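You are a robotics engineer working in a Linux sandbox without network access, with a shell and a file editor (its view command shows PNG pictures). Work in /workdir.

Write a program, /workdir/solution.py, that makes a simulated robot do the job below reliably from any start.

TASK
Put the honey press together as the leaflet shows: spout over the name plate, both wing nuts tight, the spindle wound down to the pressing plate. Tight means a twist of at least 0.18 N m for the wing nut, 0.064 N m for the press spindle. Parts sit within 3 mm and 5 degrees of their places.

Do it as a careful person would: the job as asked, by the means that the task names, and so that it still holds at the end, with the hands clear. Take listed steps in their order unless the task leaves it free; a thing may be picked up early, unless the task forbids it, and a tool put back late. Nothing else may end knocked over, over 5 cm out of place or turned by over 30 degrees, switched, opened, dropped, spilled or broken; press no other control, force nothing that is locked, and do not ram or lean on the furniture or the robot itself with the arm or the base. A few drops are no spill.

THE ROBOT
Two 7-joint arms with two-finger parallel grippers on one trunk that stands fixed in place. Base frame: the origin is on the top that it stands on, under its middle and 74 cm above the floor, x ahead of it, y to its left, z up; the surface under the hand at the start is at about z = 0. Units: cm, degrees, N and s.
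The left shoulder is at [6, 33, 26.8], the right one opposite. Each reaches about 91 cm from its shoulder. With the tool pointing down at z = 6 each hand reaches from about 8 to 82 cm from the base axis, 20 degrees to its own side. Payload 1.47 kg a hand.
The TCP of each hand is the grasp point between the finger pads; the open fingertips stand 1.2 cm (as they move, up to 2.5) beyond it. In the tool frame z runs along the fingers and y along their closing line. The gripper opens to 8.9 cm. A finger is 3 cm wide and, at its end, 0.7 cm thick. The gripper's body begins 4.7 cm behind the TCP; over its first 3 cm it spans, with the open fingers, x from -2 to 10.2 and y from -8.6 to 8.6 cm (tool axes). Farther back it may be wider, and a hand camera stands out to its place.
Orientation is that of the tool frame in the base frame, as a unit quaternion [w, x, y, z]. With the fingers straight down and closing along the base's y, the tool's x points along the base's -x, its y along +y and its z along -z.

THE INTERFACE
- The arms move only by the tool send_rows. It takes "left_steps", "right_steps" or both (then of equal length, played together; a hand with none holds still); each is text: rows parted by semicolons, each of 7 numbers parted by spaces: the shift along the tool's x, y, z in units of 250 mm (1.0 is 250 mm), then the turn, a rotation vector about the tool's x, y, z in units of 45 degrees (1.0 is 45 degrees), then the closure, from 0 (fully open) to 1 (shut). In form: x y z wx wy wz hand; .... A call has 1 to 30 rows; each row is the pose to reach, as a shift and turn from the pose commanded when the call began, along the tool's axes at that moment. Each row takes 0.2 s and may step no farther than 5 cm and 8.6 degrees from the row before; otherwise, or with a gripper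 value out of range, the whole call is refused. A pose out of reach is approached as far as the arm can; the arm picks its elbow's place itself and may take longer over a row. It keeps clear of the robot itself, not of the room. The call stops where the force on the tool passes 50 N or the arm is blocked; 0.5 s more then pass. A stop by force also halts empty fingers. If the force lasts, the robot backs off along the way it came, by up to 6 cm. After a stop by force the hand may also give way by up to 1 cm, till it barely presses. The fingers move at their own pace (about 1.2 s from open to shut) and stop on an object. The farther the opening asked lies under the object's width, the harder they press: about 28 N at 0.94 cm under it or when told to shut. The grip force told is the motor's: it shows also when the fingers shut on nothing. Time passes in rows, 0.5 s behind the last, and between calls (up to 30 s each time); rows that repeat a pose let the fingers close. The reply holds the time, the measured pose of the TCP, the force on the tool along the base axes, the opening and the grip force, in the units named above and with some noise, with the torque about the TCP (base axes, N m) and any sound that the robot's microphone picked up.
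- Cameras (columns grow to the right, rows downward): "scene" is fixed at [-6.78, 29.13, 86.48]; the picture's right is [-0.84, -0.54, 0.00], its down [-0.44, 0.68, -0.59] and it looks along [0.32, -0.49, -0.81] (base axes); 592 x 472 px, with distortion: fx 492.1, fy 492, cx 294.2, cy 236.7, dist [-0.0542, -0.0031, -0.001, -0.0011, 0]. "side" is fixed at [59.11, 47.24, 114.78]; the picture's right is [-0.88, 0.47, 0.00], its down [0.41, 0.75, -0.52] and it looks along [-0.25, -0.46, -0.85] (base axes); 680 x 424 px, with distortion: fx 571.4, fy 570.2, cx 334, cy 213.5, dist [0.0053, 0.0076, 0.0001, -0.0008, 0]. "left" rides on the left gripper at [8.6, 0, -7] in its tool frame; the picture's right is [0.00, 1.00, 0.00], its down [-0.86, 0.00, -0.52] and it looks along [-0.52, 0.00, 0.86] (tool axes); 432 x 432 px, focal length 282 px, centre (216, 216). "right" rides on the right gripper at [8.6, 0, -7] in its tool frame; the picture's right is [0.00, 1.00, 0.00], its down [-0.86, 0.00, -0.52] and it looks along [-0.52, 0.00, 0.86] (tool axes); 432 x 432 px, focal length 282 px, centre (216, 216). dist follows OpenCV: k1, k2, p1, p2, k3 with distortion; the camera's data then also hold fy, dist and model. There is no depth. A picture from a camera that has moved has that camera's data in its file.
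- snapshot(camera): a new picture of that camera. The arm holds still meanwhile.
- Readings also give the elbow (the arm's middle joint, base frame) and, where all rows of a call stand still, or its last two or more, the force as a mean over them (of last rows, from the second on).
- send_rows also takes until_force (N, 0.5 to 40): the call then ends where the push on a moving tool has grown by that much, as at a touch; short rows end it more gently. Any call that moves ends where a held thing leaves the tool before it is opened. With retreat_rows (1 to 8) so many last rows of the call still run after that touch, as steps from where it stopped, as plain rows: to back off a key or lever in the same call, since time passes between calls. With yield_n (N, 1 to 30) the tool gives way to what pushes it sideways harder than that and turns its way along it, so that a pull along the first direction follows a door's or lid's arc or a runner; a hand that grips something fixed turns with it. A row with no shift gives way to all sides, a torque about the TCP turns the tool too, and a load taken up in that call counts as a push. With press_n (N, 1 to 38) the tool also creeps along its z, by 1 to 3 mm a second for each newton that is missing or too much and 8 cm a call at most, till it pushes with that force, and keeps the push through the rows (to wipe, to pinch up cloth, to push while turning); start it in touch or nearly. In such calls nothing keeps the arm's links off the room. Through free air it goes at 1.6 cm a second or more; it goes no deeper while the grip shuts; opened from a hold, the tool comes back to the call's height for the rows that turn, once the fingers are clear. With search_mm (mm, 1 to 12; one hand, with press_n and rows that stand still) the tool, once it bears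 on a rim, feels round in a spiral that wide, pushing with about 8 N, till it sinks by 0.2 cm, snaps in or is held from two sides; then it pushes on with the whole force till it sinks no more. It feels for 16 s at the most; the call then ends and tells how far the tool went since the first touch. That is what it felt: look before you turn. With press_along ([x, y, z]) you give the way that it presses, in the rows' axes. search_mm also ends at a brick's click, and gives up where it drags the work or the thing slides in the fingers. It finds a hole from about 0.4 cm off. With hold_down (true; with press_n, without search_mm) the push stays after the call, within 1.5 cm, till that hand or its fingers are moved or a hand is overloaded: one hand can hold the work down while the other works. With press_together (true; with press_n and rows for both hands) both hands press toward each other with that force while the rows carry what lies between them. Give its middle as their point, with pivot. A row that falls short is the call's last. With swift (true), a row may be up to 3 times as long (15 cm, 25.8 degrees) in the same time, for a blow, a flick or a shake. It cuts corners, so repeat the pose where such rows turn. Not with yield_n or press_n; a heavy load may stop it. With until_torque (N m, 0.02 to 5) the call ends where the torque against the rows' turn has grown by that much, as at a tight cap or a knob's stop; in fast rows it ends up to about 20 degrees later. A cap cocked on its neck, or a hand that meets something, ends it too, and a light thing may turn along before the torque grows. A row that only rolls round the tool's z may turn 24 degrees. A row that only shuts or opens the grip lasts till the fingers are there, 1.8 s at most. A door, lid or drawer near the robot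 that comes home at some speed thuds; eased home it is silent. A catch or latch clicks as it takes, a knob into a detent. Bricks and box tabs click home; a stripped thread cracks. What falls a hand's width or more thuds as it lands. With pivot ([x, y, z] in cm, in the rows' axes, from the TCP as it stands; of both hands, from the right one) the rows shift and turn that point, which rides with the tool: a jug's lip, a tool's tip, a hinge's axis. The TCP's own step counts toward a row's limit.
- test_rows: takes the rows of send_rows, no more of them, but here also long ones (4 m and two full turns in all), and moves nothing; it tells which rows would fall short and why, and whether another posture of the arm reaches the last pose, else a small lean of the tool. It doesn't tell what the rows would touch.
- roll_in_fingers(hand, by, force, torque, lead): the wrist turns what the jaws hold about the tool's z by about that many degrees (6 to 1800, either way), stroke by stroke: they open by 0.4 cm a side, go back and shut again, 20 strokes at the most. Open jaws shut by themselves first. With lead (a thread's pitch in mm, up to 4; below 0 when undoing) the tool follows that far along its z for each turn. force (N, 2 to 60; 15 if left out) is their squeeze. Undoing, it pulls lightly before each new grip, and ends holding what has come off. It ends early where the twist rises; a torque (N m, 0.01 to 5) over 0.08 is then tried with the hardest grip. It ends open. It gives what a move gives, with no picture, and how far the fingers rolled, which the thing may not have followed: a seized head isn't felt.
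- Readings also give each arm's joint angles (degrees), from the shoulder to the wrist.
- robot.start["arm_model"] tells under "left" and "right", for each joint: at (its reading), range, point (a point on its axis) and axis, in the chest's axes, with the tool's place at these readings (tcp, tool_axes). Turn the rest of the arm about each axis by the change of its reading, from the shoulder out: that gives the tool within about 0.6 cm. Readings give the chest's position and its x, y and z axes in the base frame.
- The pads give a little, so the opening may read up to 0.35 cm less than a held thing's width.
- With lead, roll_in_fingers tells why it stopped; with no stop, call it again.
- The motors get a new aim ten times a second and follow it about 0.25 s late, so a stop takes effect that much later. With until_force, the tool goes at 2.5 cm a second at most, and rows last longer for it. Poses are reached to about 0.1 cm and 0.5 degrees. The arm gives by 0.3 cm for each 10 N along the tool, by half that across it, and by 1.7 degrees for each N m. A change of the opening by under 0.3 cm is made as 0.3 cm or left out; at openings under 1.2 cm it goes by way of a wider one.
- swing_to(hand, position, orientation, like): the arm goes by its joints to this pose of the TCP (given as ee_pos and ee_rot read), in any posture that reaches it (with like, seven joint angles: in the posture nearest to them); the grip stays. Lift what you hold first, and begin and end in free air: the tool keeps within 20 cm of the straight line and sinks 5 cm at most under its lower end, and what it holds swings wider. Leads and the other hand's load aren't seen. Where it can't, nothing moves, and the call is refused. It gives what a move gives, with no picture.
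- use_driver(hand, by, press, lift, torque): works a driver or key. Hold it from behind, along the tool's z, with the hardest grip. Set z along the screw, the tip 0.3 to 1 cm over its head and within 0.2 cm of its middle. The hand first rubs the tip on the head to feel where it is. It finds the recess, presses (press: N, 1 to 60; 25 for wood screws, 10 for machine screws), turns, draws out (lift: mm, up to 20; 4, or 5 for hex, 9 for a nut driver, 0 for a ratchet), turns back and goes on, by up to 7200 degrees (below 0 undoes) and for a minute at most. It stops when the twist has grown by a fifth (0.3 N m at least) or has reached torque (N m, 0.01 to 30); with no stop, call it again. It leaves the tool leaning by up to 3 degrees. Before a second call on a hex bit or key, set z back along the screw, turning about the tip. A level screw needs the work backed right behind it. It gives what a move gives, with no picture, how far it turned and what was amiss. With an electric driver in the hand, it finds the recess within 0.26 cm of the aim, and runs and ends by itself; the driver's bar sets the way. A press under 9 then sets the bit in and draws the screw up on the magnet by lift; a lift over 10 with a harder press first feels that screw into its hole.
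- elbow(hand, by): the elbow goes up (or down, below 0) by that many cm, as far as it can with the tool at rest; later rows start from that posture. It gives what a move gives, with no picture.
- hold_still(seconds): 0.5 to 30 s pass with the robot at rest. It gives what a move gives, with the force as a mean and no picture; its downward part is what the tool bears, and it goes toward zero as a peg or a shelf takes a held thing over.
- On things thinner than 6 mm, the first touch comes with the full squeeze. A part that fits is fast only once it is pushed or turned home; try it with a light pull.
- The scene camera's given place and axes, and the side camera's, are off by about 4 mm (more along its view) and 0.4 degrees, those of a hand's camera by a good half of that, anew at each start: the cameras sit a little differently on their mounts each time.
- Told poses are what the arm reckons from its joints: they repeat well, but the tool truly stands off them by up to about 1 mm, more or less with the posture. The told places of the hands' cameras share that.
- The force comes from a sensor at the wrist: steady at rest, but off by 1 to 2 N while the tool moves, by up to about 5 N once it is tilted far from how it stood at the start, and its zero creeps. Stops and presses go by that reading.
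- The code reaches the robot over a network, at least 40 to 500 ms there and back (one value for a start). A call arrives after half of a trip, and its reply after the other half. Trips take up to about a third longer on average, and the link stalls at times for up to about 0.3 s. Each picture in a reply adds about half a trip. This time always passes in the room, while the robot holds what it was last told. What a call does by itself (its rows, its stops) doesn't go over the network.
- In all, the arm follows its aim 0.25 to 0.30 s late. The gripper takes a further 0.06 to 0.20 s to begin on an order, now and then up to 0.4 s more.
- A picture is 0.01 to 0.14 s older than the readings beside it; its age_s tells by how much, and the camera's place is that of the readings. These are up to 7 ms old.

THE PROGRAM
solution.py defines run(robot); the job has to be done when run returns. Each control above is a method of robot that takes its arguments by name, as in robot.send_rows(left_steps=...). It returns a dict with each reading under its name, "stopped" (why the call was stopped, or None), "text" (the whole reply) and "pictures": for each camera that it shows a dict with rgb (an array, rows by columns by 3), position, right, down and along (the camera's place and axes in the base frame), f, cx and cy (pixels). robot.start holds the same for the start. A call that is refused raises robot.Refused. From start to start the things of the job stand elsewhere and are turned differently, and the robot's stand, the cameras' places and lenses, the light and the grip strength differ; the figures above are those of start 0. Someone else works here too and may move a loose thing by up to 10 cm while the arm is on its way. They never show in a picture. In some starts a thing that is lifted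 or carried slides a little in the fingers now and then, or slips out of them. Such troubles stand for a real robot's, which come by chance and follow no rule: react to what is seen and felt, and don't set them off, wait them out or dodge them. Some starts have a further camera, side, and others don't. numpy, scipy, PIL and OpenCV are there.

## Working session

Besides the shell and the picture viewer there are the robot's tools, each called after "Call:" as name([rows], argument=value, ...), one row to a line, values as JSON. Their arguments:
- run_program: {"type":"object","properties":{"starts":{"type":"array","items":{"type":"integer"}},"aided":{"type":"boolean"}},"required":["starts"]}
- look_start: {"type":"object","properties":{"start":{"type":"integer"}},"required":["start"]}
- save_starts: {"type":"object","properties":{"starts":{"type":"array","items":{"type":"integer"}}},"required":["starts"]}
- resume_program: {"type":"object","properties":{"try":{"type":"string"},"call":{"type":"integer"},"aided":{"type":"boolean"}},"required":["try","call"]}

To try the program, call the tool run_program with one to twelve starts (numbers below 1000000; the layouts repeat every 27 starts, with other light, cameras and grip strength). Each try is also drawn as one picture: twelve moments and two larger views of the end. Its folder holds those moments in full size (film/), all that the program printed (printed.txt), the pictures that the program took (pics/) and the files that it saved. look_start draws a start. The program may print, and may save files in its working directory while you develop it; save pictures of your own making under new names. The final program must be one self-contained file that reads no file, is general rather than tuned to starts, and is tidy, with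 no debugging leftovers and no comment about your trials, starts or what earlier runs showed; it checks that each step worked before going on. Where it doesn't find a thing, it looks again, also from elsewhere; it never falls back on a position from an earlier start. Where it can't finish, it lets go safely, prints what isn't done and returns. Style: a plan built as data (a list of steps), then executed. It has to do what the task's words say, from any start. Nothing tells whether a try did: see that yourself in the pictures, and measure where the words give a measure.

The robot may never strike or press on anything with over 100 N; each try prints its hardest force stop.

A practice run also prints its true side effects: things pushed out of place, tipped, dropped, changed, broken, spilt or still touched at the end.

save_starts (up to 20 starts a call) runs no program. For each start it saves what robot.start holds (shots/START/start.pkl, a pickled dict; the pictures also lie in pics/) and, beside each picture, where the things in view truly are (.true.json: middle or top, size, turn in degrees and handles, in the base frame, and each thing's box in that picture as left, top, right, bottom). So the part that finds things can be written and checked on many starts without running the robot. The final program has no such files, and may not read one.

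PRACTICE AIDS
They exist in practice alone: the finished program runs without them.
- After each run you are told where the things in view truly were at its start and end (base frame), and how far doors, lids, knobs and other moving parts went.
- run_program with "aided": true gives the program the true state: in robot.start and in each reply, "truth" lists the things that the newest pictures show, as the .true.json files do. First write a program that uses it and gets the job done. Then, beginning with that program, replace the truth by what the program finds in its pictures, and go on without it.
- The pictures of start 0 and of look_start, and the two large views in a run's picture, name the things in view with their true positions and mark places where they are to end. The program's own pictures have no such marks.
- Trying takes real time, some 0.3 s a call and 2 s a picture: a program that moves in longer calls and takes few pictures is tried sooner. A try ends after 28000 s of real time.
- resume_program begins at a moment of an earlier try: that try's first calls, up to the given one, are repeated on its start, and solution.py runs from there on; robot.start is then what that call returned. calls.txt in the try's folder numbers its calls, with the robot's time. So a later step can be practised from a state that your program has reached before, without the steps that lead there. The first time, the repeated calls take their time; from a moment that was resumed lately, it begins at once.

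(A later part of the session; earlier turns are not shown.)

```bash
cd /workdir && cat runs/030_start25/log.txt | head -80 && cat dev/x_swing.py && wc -l src/*.py
```

```text
  home from [-54.6 -21.3  15.1 105.6   5.5  95.  139.9] like [  7.9  -7.   26.7  85.8 -12.1  90.7  57.1] got [  5.9  -6.8  28.5  85.4 -11.9  90.9  56.9] dq 2.0 t 2.5 []
same from [  5.9  -6.8  28.5  85.4 -11.9  90.9  56.9] like [ -8. -50.   8.  95.   0. 105.   0.] got [ 22.4 -47.4   3.9  94.1 -16.4 108.3  18.4] dq 30.4 t 1.6 []
  home from [ 22.4 -47.4   3.9  94.1 -16.4 108.3  18.4] like [  7.9  -7.   26.7  85.8 -12.1  90.7  57.1] got [ 12.7  -6.2  22.7  85.  -13.   91.6  57.8] dq 4.8 t 1.5 []
  home from [ 12.7  -6.2  22.7  85.  -13.   91.6  57.8] like [  7.9  -7.   26.7  85.8 -12.1  90.7  57.1] got [ 12.7  -6.4  22.6  85.3 -12.9  91.3  57.8] dq 4.8 t 0.8 []
  home from [ 12.7  -6.4  22.6  85.3 -12.9  91.3  57.8] like [  7.9  -7.   26.7  85.8 -12.1  90.7  57.1] got [ 12.7  -6.4  22.6  85.3 -12.9  91.3  57.8] dq 4.8 t 0.8 []
same from [ 12.7  -6.4  22.6  85.3 -12.9  91.3  57.8] like [ -8. -50.   8.  95.   0. 105.   0.] got [ 22.5 -47.9   3.9  94.7 -16.4 107.7  18.3] dq 30.5 t 1.6 []
  home from [ 22.5 -47.9   3.9  94.7 -16.4 107.7  18.3] like [  7.9  -7.   26.7  85.8 -12.1  90.7  57.1] got [ 12.7  -6.5  22.8  85.5 -13.   91.2  57.8] dq 4.8 t 1.5 []
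  home from [ 12.7  -6.5  22.8  85.5 -13.   91.2  57.8] like [  7.9  -7.   26.7  85.8 -12.1  90.7  57.1] got [ 12.6  -6.6  22.7  85.6 -12.9  91.   57.7] dq 4.7 t 0.8 []
  home from [ 12.6  -6.6  22.7  85.6 -12.9  91.   57.7] like [  7.9  -7.   26.7  85.8 -12.1  90.7  57.1] got [ 12.6  -6.6  22.7  85.6 -12.9  91.   57.7] dq 4.7 t 0.8 []
same from [ 12.6  -6.6  22.7  85.6 -12.9  91.   57.7] like [ -8. -50.   8.  95.   0. 105.   0.] got [ 22.6 -47.7   3.9  94.6 -16.5 107.9  18.4] dq 30.6 t 1.6 []
  home from [ 22.6 -47.7   3.9  94.6 -16.5 107.9  18.4] like [  7.9  -7.   26.7  85.8 -12.1  90.7  57.1] got [ 12.8  -6.6  22.5  85.6 -12.8  91.1  57.7] dq 4.9 t 1.7 []
  home from [ 12.8  -6.6  22.5  85.6 -12.8  91.1  57.7] like [  7.9  -7.   26.7  85.8 -12.1  90.7  57.1] got [ 12.8  -6.7  22.4  85.7 -12.7  91.   57.6] dq 4.9 t 0.7 []
  home from [ 12.8  -6.7  22.4  85.7 -12.7  91.   57.6] like [  7.9  -7.   26.7  85.8 -12.1  90.7  57.1] got [ 12.8  -6.7  22.4  85.6 -12.7  91.   57.6] dq 4.9 t 0.8 []
part0.25 from [ 12.8  -6.7  22.4  85.6 -12.7  91.   57.6] like [  3.9 -17.8  22.   88.1  -9.1  94.3  42.8] got [  5.5 -17.5  21.   88.   -9.7  94.5  43.2] dq 1.6 t 1.1 []
  home from [  5.5 -17.5  21.   88.   -9.7  94.5  43.2] like [  7.9  -7.   26.7  85.8 -12.1  90.7  57.1] got [  6.6  -7.2  27.9  86.  -12.1  90.6  57.2] dq 1.3 t 1.0 []
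part0.50 from [  6.6  -7.2  27.9  86.  -12.1  90.6  57.2] like [ -0.  -28.5  17.4  90.4  -6.   97.8  28.6] got [ -0.2 -28.7  17.3  90.6  -6.   97.8  28.2] dq 0.4 t 1.4 []
  home from [ -0.2 -28.7  17.3  90.6  -6.   97.8  28.2] like [  7.9  -7.   26.7  85.8 -12.1  90.7  57.1] got [  7.6  -7.   27.   85.9 -12.   90.6  56.9] dq 0.3 t 1.5 []
part0.75 from [  7.6  -7.   27.   85.9 -12.   90.6  56.9] like [ -4.  -39.2  12.7  92.7  -3.  101.4  14.3] got [ -3.8 -39.2  12.7  92.7  -3.2 101.4  14.5] dq 0.2 t 2.4 []
  home from [ -3.8 -39.2  12.7  92.7  -3.2 101.4  14.5] like [  7.9  -7.   26.7  85.8 -12.1  90.7  57.1] got [  7.5  -6.9  27.2  85.8 -12.   90.6  57.1] dq 0.5 t 1.6 []
part0.90 from [  7.5  -6.9  27.2  85.8 -12.   90.6  57.1] like [ -6.4 -45.7   9.9  94.1  -1.2 103.6   5.7] got [ -6.  -45.7   9.9  94.1  -1.6 103.5   6.1] dq 0.4 t 1.8 []
  home from [ -6.  -45.7   9.9  94.1  -1.6 103.5   6.1] like [  7.9  -7.   26.7  85.8 -12.1  90.7  57.1] got [  7.2  -7.3  27.2  86.2 -12.1  90.4  56.8] dq 0.7 t 2.5 []
part1.10 refused swing_to was refused: it found no way there; nothing moved
exaggerated from [  7.2  -7.3  27.2  86.2 -12.1  90.4  56.8] like [-23. -50.  10.  95.   8. 105.  -8.] got [ 32.3 -46.5   2.6  93.3 -21.3 110.7  23.9] dq 40.3 t 2.4 []
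  home from [ 32.3 -46.5   2.6  93.3 -21.3 110.7  23.9] like [  7.9  -7.   26.7  85.8 -12.1  90.7  57.1] got [  9.4  -7.1  25.3  85.9 -12.3  90.7  57.1] dq 1.5 t 2.3 []
less from [  9.4  -7.1  25.3  85.9 -12.3  90.7  57.1] like [  0. -50.   7.  95.  -4. 105.   4.] got [ 22.2 -47.2   4.2  94.  -16.5 108.3  18.6] dq 30.2 t 2.4 []
  home from [ 22.2 -47.2   4.2  94.  -16.5 108.3  18.6] like [  7.9  -7.   26.7  85.8 -12.1  90.7  57.1] got [ 12.6  -6.8  22.6  85.8 -12.8  90.9  57.6] dq 4.7 t 2.3 []
  home from [ 12.6  -6.8  22.6  85.8 -12.8  90.9  57.6] like [  7.9  -7.   26.7  85.8 -12.1  90.7  57.1] got [ 12.6  -6.8  22.6  85.8 -12.8  90.9  57.7] dq 4.7 t 0.8 []
  home from [ 12.6  -6.8  22.6  85.8 -12.8  90.9  57.7] like [  7.9  -7.   26.7  85.8 -12.1  90.7  57.1] got [ 12.6  -6.8  22.6  85.8 -12.8  90.9  57.7] dq 4.7 t 0.8 []
near from [ 12.6  -6.8  22.6  85.8 -12.8  90.9  57.7] like [ -7.2 -50.8  11.8  95.6  -3.2 107.2   7.8] got [ 21.2 -46.7   8.3  94.5 -18.  111.2  25.3] dq 28.4 t 1.7 []
  home from [ 21.2 -46.7   8.3  94.5 -18.  111.2  25.3] like [  7.9  -7.   26.7  85.8 -12.1  90.7  57.1] got [ 12.5  -6.5  22.7  85.5 -12.8  91.2  57.7] dq 4.6 t 1.5 []
  home from [ 12.5  -6.5  22.7  85.5 -12.8  91.2  57.7] like [  7.9  -7.   26.7  85.8 -12.1  90.7  57.1] got [ 12.5  -6.8  22.6  85.8 -12.7  90.8  57.6] dq 4.6 t 0.8 []
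  home from [ 12.5  -6.8  22.6  85.8 -12.7  90.8  57.6] like [  7.9  -7.   26.7  85.8 -12.1  90.7  57.1] got [ 12.5  -6.8  22.6  85.8 -12.7  90.8  57.6] dq 4.6 t 0.8 []
near from [ 12.5  -6.8  22.6  85.8 -12.7  90.8  57.6] like [ -2.3 -54.2   0.4  91.3   0.2  91.   -1.3] got [-149.5  -42.2  -11.2   84.2  110.5  165.4  -49.3] dq 147.2 t 4.2 []
  home from [-149.5  -42.2  -11.2   84.2  110.5  165.4  -49.3] like [  7.9  -7.   26.7  85.8 -12.1  90.7  57.1] got [  5.7  -7.3  28.6  86.  -11.6  90.6  56.8] dq 2.2 t 4.0 []
near from [  5.7  -7.3  28.6  86.  -11.6  90.6  56.8] like [-15.5 -54.4   4.7  93.1   2.5 111.3  -0.8] got [ 99.4 -47.    2.9  84.8 -48.6 146.1  70.2] dq 114.9 t 2.7 []
  home from [ 99.4 -47.    2.9  84.8 -48.6 146.1  70.2] like [  7.9  -7.   26.7  85.8 -12.1  90.7  57.1] got [  9.4  -7.1  25.3  85.9 -12.3  90.7  57.2] dq 1.5 t 2.7 []
near refused swing_to was refused: it found no way there; nothing moved
near refused swing_to was refused: it found no way there; nothing moved
near refused swing_to was refused: it found no way there; nothing moved
near from [  9.4  -7.1  25.3  85.9 -12.3  90.7  57.2] like [  0.1 -45.3   9.6  93.1   8.7 116.8  10.8] got [  0.7 -45.3   9.5  93.2   8.5 116.5  11.2] dq 0.6 t 2.6 []
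  home from [  0.7 -45.3   9.5  93.2   8.5 116.5  11.2] like [  7.9  -7.   26.7  85.8 -12.1  90.7  57.1] got [  7.2  -6.7  27.5  85.5 -12.1  90.9  57.2] dq 0.8 t 1.8 []
near refused swing_to was refused: it found no way there; nothing moved
near from [  7.2  -6.7  27.5  85.5 -12.1  90.9  57.2] like [ -5.4 -45.8   0.9  91.   -2.6  98.   10.4] got [ -5.4 -46.    0.9  91.2  -2.7  97.8  10.4] dq 0.2 t 1.9 []
  home from [ -5.4 -46.    0.9  91.2  -2.7  97.8  10.4] like [  7.9  -7.   26.7  85.8 -12.1  90.7  57.1] got [  7.3  -7.   27.   85.7 -11.9  90.7  57. ] dq 0.6 t 2.5 []
near from [  7.3  -7.   27.   85.7 -11.9  90.7  57. ] like [-11.  -48.    6.4 104.5   7.9 108.8 -13.2] got [ 12.5 -46.9   0.  104.6  -2.1 108.1   1.1] dq 23.5 t 2.6 []
  home from [ 12.5 -46.9   0.  104.6  -2.1 108.1   1.1] like [  7.9  -7.   26.7  85.8 -12.1  90.7  57.1] got [  8.9  -6.8  25.9  85.6 -12.4  90.9  57.3] dq 1.0 t 2.0 []
near from [  8.9  -6.8  25.9  85.6 -12.4  90.9  57.3] like [ -7.7 -45.9  14.   91.3  10.9  97.1  -4. ] got [ -7.5 -45.9  14.1  91.3  10.7  97.   -3.9] dq 0.2 t 2.0 []
  home from [ -7.5 -45.9  14.1  91.3  10.7  97.   -3.9] like [  7.9  -7.   26.7  85.8 -12.1  90.7  57.1] got [  8.5  -6.9  26.3  85.7 -12.2  90.9  57.1] dq 0.6 t 1.9 []
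near from [  8.5  -6.9  26.3  85.7 -12.2  90.9  57.1] like [ -2.4 -49.7  20.   96.1  -3.8 102.7  -6.5] got [ 24.4 -43.6  15.5  95.6 -18.8 106.2   9.4] dq 26.8 t 1.7 []
  other from [ 24.4 -43.6  15.5  95.6 -18.8 106.2   9.4] like [ -2.3  -2.   31.3  96.2 -18.1 104.2  54.8] got [  5.6  -1.5  23.9  95.9 -18.5 104.6  55.4] dq 7.9 t 1.9 []
from near from [  5.6  -1.5  23.9  95.9 -18.5 104.6  55.4] like [ -8. -50.   8.  95.   0. 105.   0.] got [ 22.6 -47.3   4.   94.2 -16.4 108.1  18.7] dq 30.6 t 2.4 []
  other from [ 22.6 -47.3   4.   94.2 -16.4 108.1  18.7] like [ 20.5 -10.5  20.8  87.8  -3.8  92.   52.4] got [21.1 -9.9 20.6 87.3 -4.3 92.3 53. ] dq 0.6 t 1.7 []
from near from [21.1 -9.9 20.6 87.3 -4.3 92.3 53. ] like [ -8. -50.   8.  95.   0. 105.   0.] got [ 46.2 -46.3   0.4  92.8 -28.1 114.3  31.8] dq 54.2 t 1.4 []
  other from [ 46.2 -46.3   0.4  92.8 -28.1 114.3  31.8] like [ -2.8 -18.2  30.7  93.7 -13.4  82.1  64.1] got [ -2.5 -18.   30.5  93.5 -13.5  82.2  64.2] dq 0.3 t 2.5 []
from near from [ -2.5 -18.   30.5  93.5 -13.5  82.2  64.2] like [ -8. -50.   8.  95.   0. 105.   0.] got [ 22.3 -47.2   4.1  94.1 -16.4 108.3  18.4] dq 30.3 t 2.5 []
  other from [ 22.3 -47.2   4.1  94.1 -16.4 108.3  18.4] like [ -2.3 -12.7  31.7  67.8  -9.   86.   58. ] got [ -2.  -12.9  31.4  68.   -9.1  86.   57.8] dq 0.3 t 2.3 []
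from near from [ -2.  -12.9  31.4  68.   -9.1  86.   57.8] like [ -8. -50.   8.  95.   0. 105.   0.] got [ -7.5 -50.    7.9  95.   -0.2 105.    0.3] dq 0.5 t 2.6 []
  other from [ -7.5 -50.    7.9  95.   -0.2 105.    0.3] like [ 7.3 -5.4 32.3 79.7 -0.7 96.5 63.8] got [ 7.1 -5.1 32.6 79.4 -0.9 96.8 63.7] dq 0.3 t 2.2 []
from near from [ 7.1 -5.1 32.6 79.4 -0.9 96.8 63.7] like [ -8. -50.   8.  95.   0. 105.   0.] got [ 22.3 -47.3   4.   94.2 -16.3 108.1  18.5] dq 30.3 t 2.4 []
  other from [ 22.3 -47.3   4.   94.2 -16.3 108.1  18.5] like [ 17.2  -0.7  33.5  86.4 -23.5  89.6  50.9] got [ 21.1  -0.6  29.7  86.2 -23.7  89.9  51.2] dq 3.9 t 2.5 []
from near from [ 21.1  -0.6  29.7  86.2 -23.7  89.9  51.2] like [ -8. -50.   8.  95.   0. 105.   0.] got [ 22.8 -47.1   4.   94.  -16.6 108.4  18.5] dq 30.8 t 2.4 []
  other from [ 22.8 -47.1   4.   94.  -16.6 108.4  18.5] like [ -3.5  -4.9  22.2  77.6 -20.4  92.8  60. ] got [ -2.3  -4.8  21.1  77.4 -20.6  93.   60. ] dq 1.2 t 2.4 []
from near from [ -2.3  -4.8  21.1  77.4 -20.6  93.   60. ] like [ -8. -50.   8.  95.   0. 105.   0.] got [ 22.5 -47.3   4.2  94.4 -16.6 108.1  18.4] dq 30.5 t 2.4 []
  other from [ 22.5 -47.3   4.2  94.4 -16.6 108.1  18.4] like [18.5 -7.1 35.  97.  -2.9 71.8 66.9] got [22.  -6.5 32.2 96.7 -4.1 72.  67.8] dq 3.5 t 1.7 []
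from near from [22.  -6.5 32.2 96.7 -4.1 72.  67.8] like [ -8. -50.   8.  95.   0. 105.   0.] got [ 19.9 -47.7   4.4  94.4 -15.1 107.5  16.9] dq 27.9 t 1.7 []

def run(robot):
    np.set_printoptions(precision=1, suppress=True, linewidth=170)
    job = Job(robot); arm = job.mover.arms[0]
    for a in job.mover.arms: a.move(shift(z=max(0, 42 - a.tool[2, 3])) @ a.tool)
    left = job.mover.arms[1]; left.swing(PARKED['left'])
    out = open('log.txt', 'w')
    def go(q, like=None, tag=''):
        T = arm.chain.frames(q)[0, 7]; x, y, z, w = Rotation.from_matrix(T[:3, :3]).as_quat(); q0 = arm.joints; t0 = arm.readings['time']
        try: r = arm.call('swing_to', hand='right', position=T[:3, 3].tolist(), orientation=[w, x, y, z], like=(q if like is None else like).tolist())
        except Setback as e: print(tag, 'refused', e, file=out); return
        arm.aim = arm.tool
        odd = [l for l in r['text'].split('\n') if l and not l.startswith(('time', 'left', 'right', 'chest', 'stops', 'hardest'))]
        print(tag, 'from', q0, 'like', q if like is None else like, 'got', arm.joints, 'dq %.1f' % np.abs(arm.joints - q).max(), 't %.1f' % (r['time'] - t0), odd, file=out, flush=True)
    q1 = np.array([7.9, -7.0, 26.7, 85.8, -12.1, 90.7, 57.1]); P = PARKED['right']
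    def home():
        for _ in range(3):
            if np.abs(arm.joints - q1).max() > 2.5: go(q1, tag='  home')
    for k in range(3): home(); go(P, tag='same')
    for t in (0.25, 0.5, 0.75, 0.9, 1.1): home(); go(q1 + t * (P - q1), tag='part%.2f' % t)
    home(); go(P, P + [-15, 0, 2, 0, 8, 0, -8], tag='exaggerated')
    home(); go(P, P + [8, 0, -1, 0, -4, 0, 4], tag='less')
    rng = np.random.default_rng(0)
    for k in range(12): home(); go(P + rng.normal(0, 6, 7), tag='near')
    for k in range(8): go(q1 + rng.normal(0, 8, 7), tag='  other'); go(P, tag='from near')
   215 src/10_geom.py
    63 src/20_parts.py
   317 src/30_kin.py
   152 src/40_vision.py
   117 src/45_find.py
   122 src/50_arm.py
   148 src/60_hands.py
   163 src/65_move.py
   232 src/70_scout.py
   523 src/80_job.py
    52 src/90_plan.py
  2104 total
```

```bash
cd /workdir && cat src/30_kin.py
```

```text
# ---------------------------------------------------------------------------- model of the arms

LINKS = np.array([[0, 0, 0], [0, 0, 0], [0, 0, 29.3], [5.25, 0, 0], [-7.75, 0, 34.25], [0, 0, 0],
                  [-7.6, 0, 9.7], [0, 0, 14.98]])
CAMERA = shift(8.585, 0, -7.008) @ turn('y', -31.13) @ turn('z', 90)
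WIDEST = 8.88
# link, one end, other end, radius: of the right arm; the left one is its mirror image
CAPSULES = [(0, (0, -1.5, 0), (0, 5, 0), 5.3),
            (1, (0, 8, 0), (0, 8, 12), 4.8), (1, (0, 5, 12.5), (0, 0, 12.5), 5.0), (1, (0, 0, 16), (0, 0, 19), 4.7),
            (2, (0, 0, -7), (4, 0, -2), 4.7), (2, (5.25, 1, 0), (5.25, -5, 0), 4.9),
            (3, (0, -7.5, 0), (-7.75, -7.5, 9), 4.3), (3, (-7.75, -4, 9.5), (-7.75, 0, 9.5), 4.6),
            (3, (-7.75, 0, 13), (-7.75, 0, 18), 4.3),
            (4, (0, -1, -14), (0, -6, -7), 3.7), (4, (0, -6.3, -3.5), (0, -6.3, 0), 3.7),
            (5, (0, -3, 0), (0, 1.5, 0), 4.2), (5, (-4, 0, 0), (-7.6, 0, -1), 4.2), (5, (-7.6, 0, 2), (-7.6, 0, 9), 4.1)]
MAST = [((0, 0, 0), (0, 0, 5), 5.0), ((7, 0, 8), (-11, 0, 10), 3.5), ((0.5, 0, 10), (-16.5, 0, 70), 2.4),
        ((-15, 0, 76), (-11, 0, 83), 7.0)]
# margins to the room: of the links, the hand's body, the fingers and the travelling hand; to the robot itself
LINK_MARGIN, HAND_MARGIN, FINGER_MARGIN, TRAVEL_MARGIN, SELF_MARGIN = 1.8, 0.7, 0.08, 2.2, 1.0


def beads(a, b, radius, gap=3.5):
    """Spheres (x, y, z, radius) that fill a capsule."""
    count = 1 + math.ceil(math.dist(a, b) / gap)
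    return np.c_[np.linspace(a, b, count), np.full(count, radius)]


def fingertip(opening):
    """How far the fingertips stand beyond the TCP."""
    return math.sqrt(5.5 ** 2 - (opening / 2 - 0.89) ** 2) - 3.0


def finger_spheres(opening):
    y, z = opening / 2, fingertip(opening)
    side = [(x, y + 0.35, z - back, 0.35) for x in np.linspace(-1.2, 1.2, 5) for back in (0.35, 0.95)]
    side += [(x, y + 0.6, z - back, 0.6) for x in (-0.95, 0, 0.95) for back in (1.5, 2.5, 3.5)]
    return np.array([(x, s * y, z, r) for x, y, z, r in side for s in (-1, 1)])


def hand_spheres(opening):
    y, z = opening / 2, fingertip(opening)
    a = math.radians(40.2) - math.asin((y - 0.89) / 5.5)
    knuckle = (3.5 + 4.4 * math.cos(a) - 2.4 * math.sin(a), -9.1 + 4.4 * math.sin(a) + 2.4 * math.cos(a))
    side = [(0, y + 1.3, z - 5, 1.4), (0, (y + 1.3 + knuckle[0]) / 2, (z - 5 + knuckle[1]) / 2, 1.4),
            (0, *knuckle, 1.3), (0, 1.2, -6.7, 2.1), (0, 3.6, -6.7, 2.1), (1.3, 4.7, -5.5, 0.8),
            (-1.3, 4.7, -5.5, 0.8), (0, 2.7, -9.5, 2.9), (0, 1.2, -12.5, 3.9), (0, 4.8, -16.5, 1.3)]
    middle = [(8.7, 0, -8.3, 2.8), (5.3, 0, -11, 1.4), (-4, 0, -10, 2.6), (-4, 0, -13, 2.6), (0, 0, -9, 3.0)]
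    return np.array([(x, s * y, z, r) for x, y, z, r in side for s in (-1, 1)] + middle)


def hand_solids(opening):
    """What of the hand gets in the way of its camera."""
    y, z = opening / 2, fingertip(opening)
    return [box((-1.6, 1.6), sorted((s * (y - 0.08), s * (y + thick))), span) for s in (-1, 1)
            for thick, span in ((0.85, (z - 1, z + 0.1)), (1.35, (z - 4.3, z - 0.7)), (4.5, (-8, z - 4)))]


def carried(frames, spheres):
    """The spheres' middles for each of many poses."""
    return (frames[:, :3, :3] @ spheres[:, :3].T + frames[:, :3, 3:]).transpose(0, 2, 1)


def room_gap(middles, radii, solids):
    """For each set of spheres, its least distance from the solids that are near."""
    gap = np.full(len(middles), np.inf)
    low, high = np.array([solid.bounds for solid in solids]).transpose(1, 0, 2)[..., None]
    near = np.maximum(middles.min(1).T - high, low - middles.max(1).T).max(1) < radii.max() + 3
    for solid, sets in zip(solids, near):
        if sets.any():
            gap[sets] = np.minimum(gap[sets], (solid.distance(middles[sets]) - radii).min(1))
    return gap


def sphere_gap(middles, radii, others, other_radii):
    """For each set of spheres, its least distance from the other spheres that are near."""
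    others = np.broadcast_to(others, (len(middles), *others.shape[-2:]))
    outside = np.maximum(middles.min(1, keepdims=True) - others, others - middles.max(1, keepdims=True)).clip(0)
    sets, near = np.nonzero(np.linalg.norm(outside, axis=2) < other_radii + radii.max() + 3)
    between = middles[sets] - others[sets, near, None]
    gap = np.full(len(middles), np.inf)
    np.minimum.at(gap, sets, (np.sqrt(np.einsum('ijk,ijk->ij', between, between)) - radii).min(1) - other_radii[near])
    return gap


class Room:
    """What an arm must keep clear of: solids, the table first, and spheres of the robot's other parts.

    A hand that travels has a load, which may be empty, and keeps a wider margin.
    """

    def __init__(self, solids, robot, openings, margin, load=None):
        self.solids, self.robot, self.margin, self.travel = solids, robot, margin, load is not None
        self.body = np.concatenate([hand_spheres(w) for w in openings] + [load] * self.travel)
        self.fingers = np.concatenate([finger_spheres(w) for w in openings])
        self.hand = np.r_[self.body, self.fingers[::3]]

    def hand_gap(self, tools):
        """Clearance of the hand and its load at many tool poses."""
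        spheres = self.hand if self.travel else self.body
        middles = carried(tools, spheres)
        gaps = [room_gap(middles, spheres[:, 3] + self.margin, self.solids),
                sphere_gap(middles, spheres[:, 3] + SELF_MARGIN, self.robot[:, :3], self.robot[:, 3])]
        if not self.travel:
            middles, radii = carried(tools, self.fingers), self.fingers[:, 3] + FINGER_MARGIN
            table = room_gap(middles, radii - 0.25, self.solids[:1])    # the fingertips may touch it
            gaps += [4 * room_gap(middles, radii, self.solids[1:]), np.where(table < 0, table, np.inf)]
        return np.min(gaps, 0)

    def route_gap(self, corners, step):
        """The hand's least clearance along each of many routes, given by their corner poses."""
        return self.hand_gap(sampled(corners, step).reshape(-1, 4, 4)).reshape(len(corners), -1).min(1)


class Chain:
    """Kinematics and shape of one arm. Its methods take many postures at once."""

    def __init__(self, model, chest):
        self.shoulder = np.array(model['point'][0]) + chest
        mirror = math.copysign(1, model['axis'][0][2])
        self.signs = np.array([mirror, 1, mirror, 1, mirror, 1, mirror])
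        self.limits = np.array(model['range'], float).T
        self.spheres = [np.concatenate([beads(a, b, r) for k, a, b, r in CAPSULES if k == link]) * [1, mirror, 1, 1]
                        for link in range(6)]
        x, y, z = self.shoulder
        self.column = np.r_[beads((x, y, 2), (x, y, z - 5), 4.8), [(x, y, -1, 6.6)]]
        self.starts = self.random_postures(200)

    def random_postures(self, count):
        return np.random.default_rng(1).uniform([-110, -70, -90, 50, -150, 10, -170],
                                                [130, 50, 90, 150, 150, 130, 170], (count, 7))

    def frames(self, q):
        """The frames of the seven links and of the tool."""
        angles = np.radians(np.atleast_2d(q) * self.signs)
        T = np.tile(pose(self.shoulder), (len(angles), 1, 1))
        frames = np.empty((len(angles), 8, 4, 4))
        for k, (c, s) in enumerate(zip(np.cos(angles).T[:, :, None], np.sin(angles).T[:, :, None])):
            T[:, :3, 3] += T[:, :3, :3] @ LINKS[k]
            i, j = (2, 0) if k % 2 else (0, 1)
            T[:, :3, i], T[:, :3, j] = c * T[:, :3, i] + s * T[:, :3, j], c * T[:, :3, j] - s * T[:, :3, i]
            frames[:, k] = T
        frames[:, 7] = T @ (pose(LINKS[7]) @ turn('z', 180))
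        return frames

    def jacobian(self, frames):
        """The transposed Jacobians, with 20 cm counted as one radian."""
        axes = np.stack([frames[:, j, :3, 2 - j % 2] for j in range(7)], 1) * self.signs[:, None]
        return np.concatenate([np.cross(axes, frames[:, 7:, :3, 3] - frames[:, :7, :3, 3]) / 20, axes], 2)

    def steadiness(self, q):
        """Below 0 for postures so near to a singular one that the elbow's way cannot be foreseen."""
        J = self.jacobian(self.frames(q))
        return 12 * (np.sqrt(np.abs(np.linalg.eigvalsh(J.transpose(0, 2, 1) @ J)[:, 0])) - 0.2)

    def track(self, q, goals, rounds, damping=1e-4):
        """Goes to the goals with the least joint motion, as the robot does. Gives the miss too."""
        for k in range(rounds + 1):
            frames = self.frames(q)
            tool = frames[:, 7]
            spin = Rotation.from_matrix(goals[:, :3, :3] @ tool[:, :3, :3].transpose(0, 2, 1)).as_rotvec()
            error = np.c_[(goals[:, :3, 3] - tool[:, :3, 3]) / 20, spin]
            if k == rounds:
                return q, 20 * np.linalg.norm(error, axis=1)
            J = self.jacobian(frames)
            step = (J @ np.linalg.solve(J.transpose(0, 2, 1) @ J + damping * np.eye(6), error[..., None]))[..., 0]
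            q = q + np.degrees(step / np.maximum(1, np.abs(step).max(1, keepdims=True) / 0.6))

    def body(self, q, opening):
        """All spheres of the arm in one posture."""
        frames = self.frames(q)[0]
        groups = list(zip(frames, self.spheres)) + [(frames[7], hand_spheres(opening)),
                                                    (frames[7], finger_spheres(opening)[::5])]
        return np.concatenate([np.c_[apply(T, s[:, :3]), s[:, 3]] for T, s in groups])

    def clearance(self, q, room):
        """By how much each posture keeps its margins; below 0 it does not."""
        frames = self.frames(q)
        links = [(carried(frames[:, k], s), s[:, 3]) for k, s in enumerate(self.spheres)]
        links.append((carried(frames[:, 7], room.hand), room.hand[:, 3]))

        def group(*which):
            return np.concatenate([links[k][0] for k in which], 1), np.concatenate([links[k][1] for k in which])

        arm, radii = group(1, 2, 3, 4, 5)
        gaps = [room.hand_gap(frames[:, 7]), room_gap(arm, radii + LINK_MARGIN, room.solids),
                sphere_gap(arm, radii + SELF_MARGIN, room.robot[:, :3], room.robot[:, 3]),
                sphere_gap(*group(3, 4, 5, 6), self.column[:, :3], self.column[:, 3] + SELF_MARGIN),
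                sphere_gap(*group(4, 5, 6), *group(0, 1)) - SELF_MARGIN,
                sphere_gap(*group(6), *group(2, 3)) - SELF_MARGIN,
                np.minimum(q - self.limits[0] - 8, self.limits[1] - 8 - q).min(1) / 8,
                (q[:, 3] - 35) / 8]
        return np.min(gaps, 0)

    def follow(self, q, tools, room):
        """Runs each posture along its row of tool poses; gives the last posture and least clearance."""
        q, gap = q.copy(), np.full(len(q), np.inf)
        for k in range(tools.shape[1]):
            alive = np.flatnonzero(gap > -1)
            if not len(alive):
                break
            q[alive], miss = self.track(q[alive], tools[alive, k], 2)
            gap[alive] = np.min([gap[alive], np.where(miss < 0.1, self.steadiness(q[alive]), -9),
                                 self.clearance(q[alive], room)], 0)
        return q, gap

    def way(self, start, goal, room, tilt=180):
        """Postures between which the joints may move in straight lines from start to goal."""
        ends = np.array([start, goal])
        end_gaps = np.minimum(self.clearance(ends, room), 1.0) - 0.15
        pointing = self.frames(ends)[:, 7, :3, 2]
        upright = np.cos(min(np.pi, np.arccos(np.clip(-pointing[:, 2].max(), -1, 1)) + np.radians(tilt)))

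        def free(q):
            away = np.abs(q[:, None] - ends).max(2)
            need = np.minimum(end_gaps + np.maximum(away - 6, 0) / 15, 1.0).min(1)
            return (self.clearance(q, room) >= need) & (-self.frames(q)[:, 7, 2, 2] >= upright)

        def line(a, b):
            return np.linspace(a, b, 2 + int(np.max(np.abs(b - a) * [2, 2, 2, 2, 1, 1, 0.6]) / 5))

        if free(line(start, goal)).all():
            return [goal]
        rng = np.random.default_rng(2)
        for spread, unfold in ((1.0, 0), (2.0, 0), (1.0, 60), (2.0, 60)):
            nodes = start + (goal - start) * rng.uniform(-0.2, 1.2, (500, 1)).clip(0, 1) \
                + rng.normal(0, spread, (500, 7)) * rng.uniform(4, 20, (500, 1))
            nodes[:, 3] -= rng.uniform(0, unfold, 500)
            nodes = np.r_[ends, nodes[free(nodes) & (self.steadiness(nodes) > 0)][:160]]
            lengths = np.linalg.norm((nodes[:, None] - nodes) * [1, 1, 1, 1, 0.7, 0.7, 0.4], axis=2) + 15
            checked = set()
            for _ in range(500):
                cost, before = dijkstra(lengths, indices=0, return_predecessors=True)
                if not np.isfinite(cost[1]):
                    break
                path = [1]
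                while path[0]:
                    path.insert(0, before[path[0]])
                for a, b in zip(path, path[1:]):
                    if (a, b) not in checked and not free(line(nodes[a], nodes[b])).all():
                        lengths[a, b] = lengths[b, a] = 0
                        break
                    checked.add((a, b))
                else:
                    return list(nodes[path[1:]])
        return None


def sampled(corners, step=2.5, angle=12):
    """Tool poses along many routes, each given by its corner poses."""
    corners = np.array(corners)
    tools = [corners[:, 0]]
    for A, B in zip(corners.transpose(1, 0, 2, 3), corners.transpose(1, 0, 2, 3)[1:]):
        move = B[:, :3, 3] - A[:, :3, 3]
        spin = Rotation.from_matrix(A[:, :3, :3].transpose(0, 2, 1) @ B[:, :3, :3]).as_rotvec(degrees=True)
        count = max(1, math.ceil(max(np.linalg.norm(move, axis=1).max() / step,
                                     np.linalg.norm(spin, axis=1).max() / angle)))
        for t in np.arange(1, count + 1) / count:
            T = A.copy()
            T[:, :3, 3] += t * move
            T[:, :3, :3] = A[:, :3, :3] @ Rotation.from_rotvec(t * spin, degrees=True).as_matrix()
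            tools.append(T)
    return np.stack(tools, 1)


def crowding(gap):
    """The cost of little clearance."""
    return 3 * np.exp(-np.clip(gap, 0, 3))


@dataclass
class Route:
    """Tool poses to pass in straight lines, what they stand for, and the posture found for the first."""
    corners: list
    cost: float = 0.0
    choice: object = None
    posture: np.ndarray = None
    straight: bool = False


def solve(chain, now, routes, room, travel, batch=20):
    """The routes that the arm can run, best first. The room 'travel' holds for the way there."""
    tools = sampled([route.corners for route in routes])
    gap = room.hand_gap(tools.reshape(-1, 4, 4)).reshape(len(routes), -1).min(1)
    gap = np.minimum(gap, travel.hand_gap(tools[:, 0]))
    here, room_now = chain.frames(now)[0, 7], chain.clearance(now[None], travel)[0]
    own = np.array([route.cost for route in routes])
    least = own + crowding(gap)
    turning = np.array([apart(here, T)[1] for T in tools[:, 0]])
    order = [k for k in np.argsort(least + turning / 300, kind='stable') if gap[k] >= 0]

    def rate(q, which, straight):
        _, gaps = chain.follow(q, tools[which], room)
        costs = own[which] + crowding(gaps) + 0.5 * (not straight) + np.abs(q - now) @ [1, 1, 1, 1, 1, 1, 0.3] / 250 \
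            + np.maximum(np.abs(q) - [130, 55, 130, 155, 130, 130, 135], 0).sum(1) / 30 + 2.5 * (q[:, 5] < 0)
        return [Route(routes[k].corners, cost, routes[k].choice, posture, straight)
                for k, cost, posture, left in zip(which, costs, q, gaps) if left >= 0]

    def settled(k, slack):
        return found and min(route.cost for route in found) < least[k] + slack

    found = []
    for first in range(0, len(order), batch):
        chosen = np.array(order[first:first + batch])
        if settled(chosen[0], 3):
            break
        q, gaps = chain.follow(np.tile(now, (len(chosen), 1)), sampled([[here, T] for T in tools[chosen, 0]])[:, 1:], travel)
        good = (gaps >= min(0.3, room_now - 0.1)) & (turning[chosen] < 150)
        found += rate(q[good], chosen[good], True)
        if settled(chosen[0], 1.3):
            break
        seeds = np.r_[[now], chain.starts[:800 // len(chosen)]]
        which = np.repeat(chosen, len(seeds))
        q, _ = chain.track(np.tile(seeds, (len(chosen), 1)), tools[which, 0], 14, 1e-2)
        q, miss = chain.track(wrap(q), tools[which, 0], 2)
        good = (miss < 0.05) & np.all((q > chain.limits[0]) & (q < chain.limits[1]), 1)
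        found += rate(q[good], which[good], False)
    return sorted(found, key=lambda route: route.cost)
```

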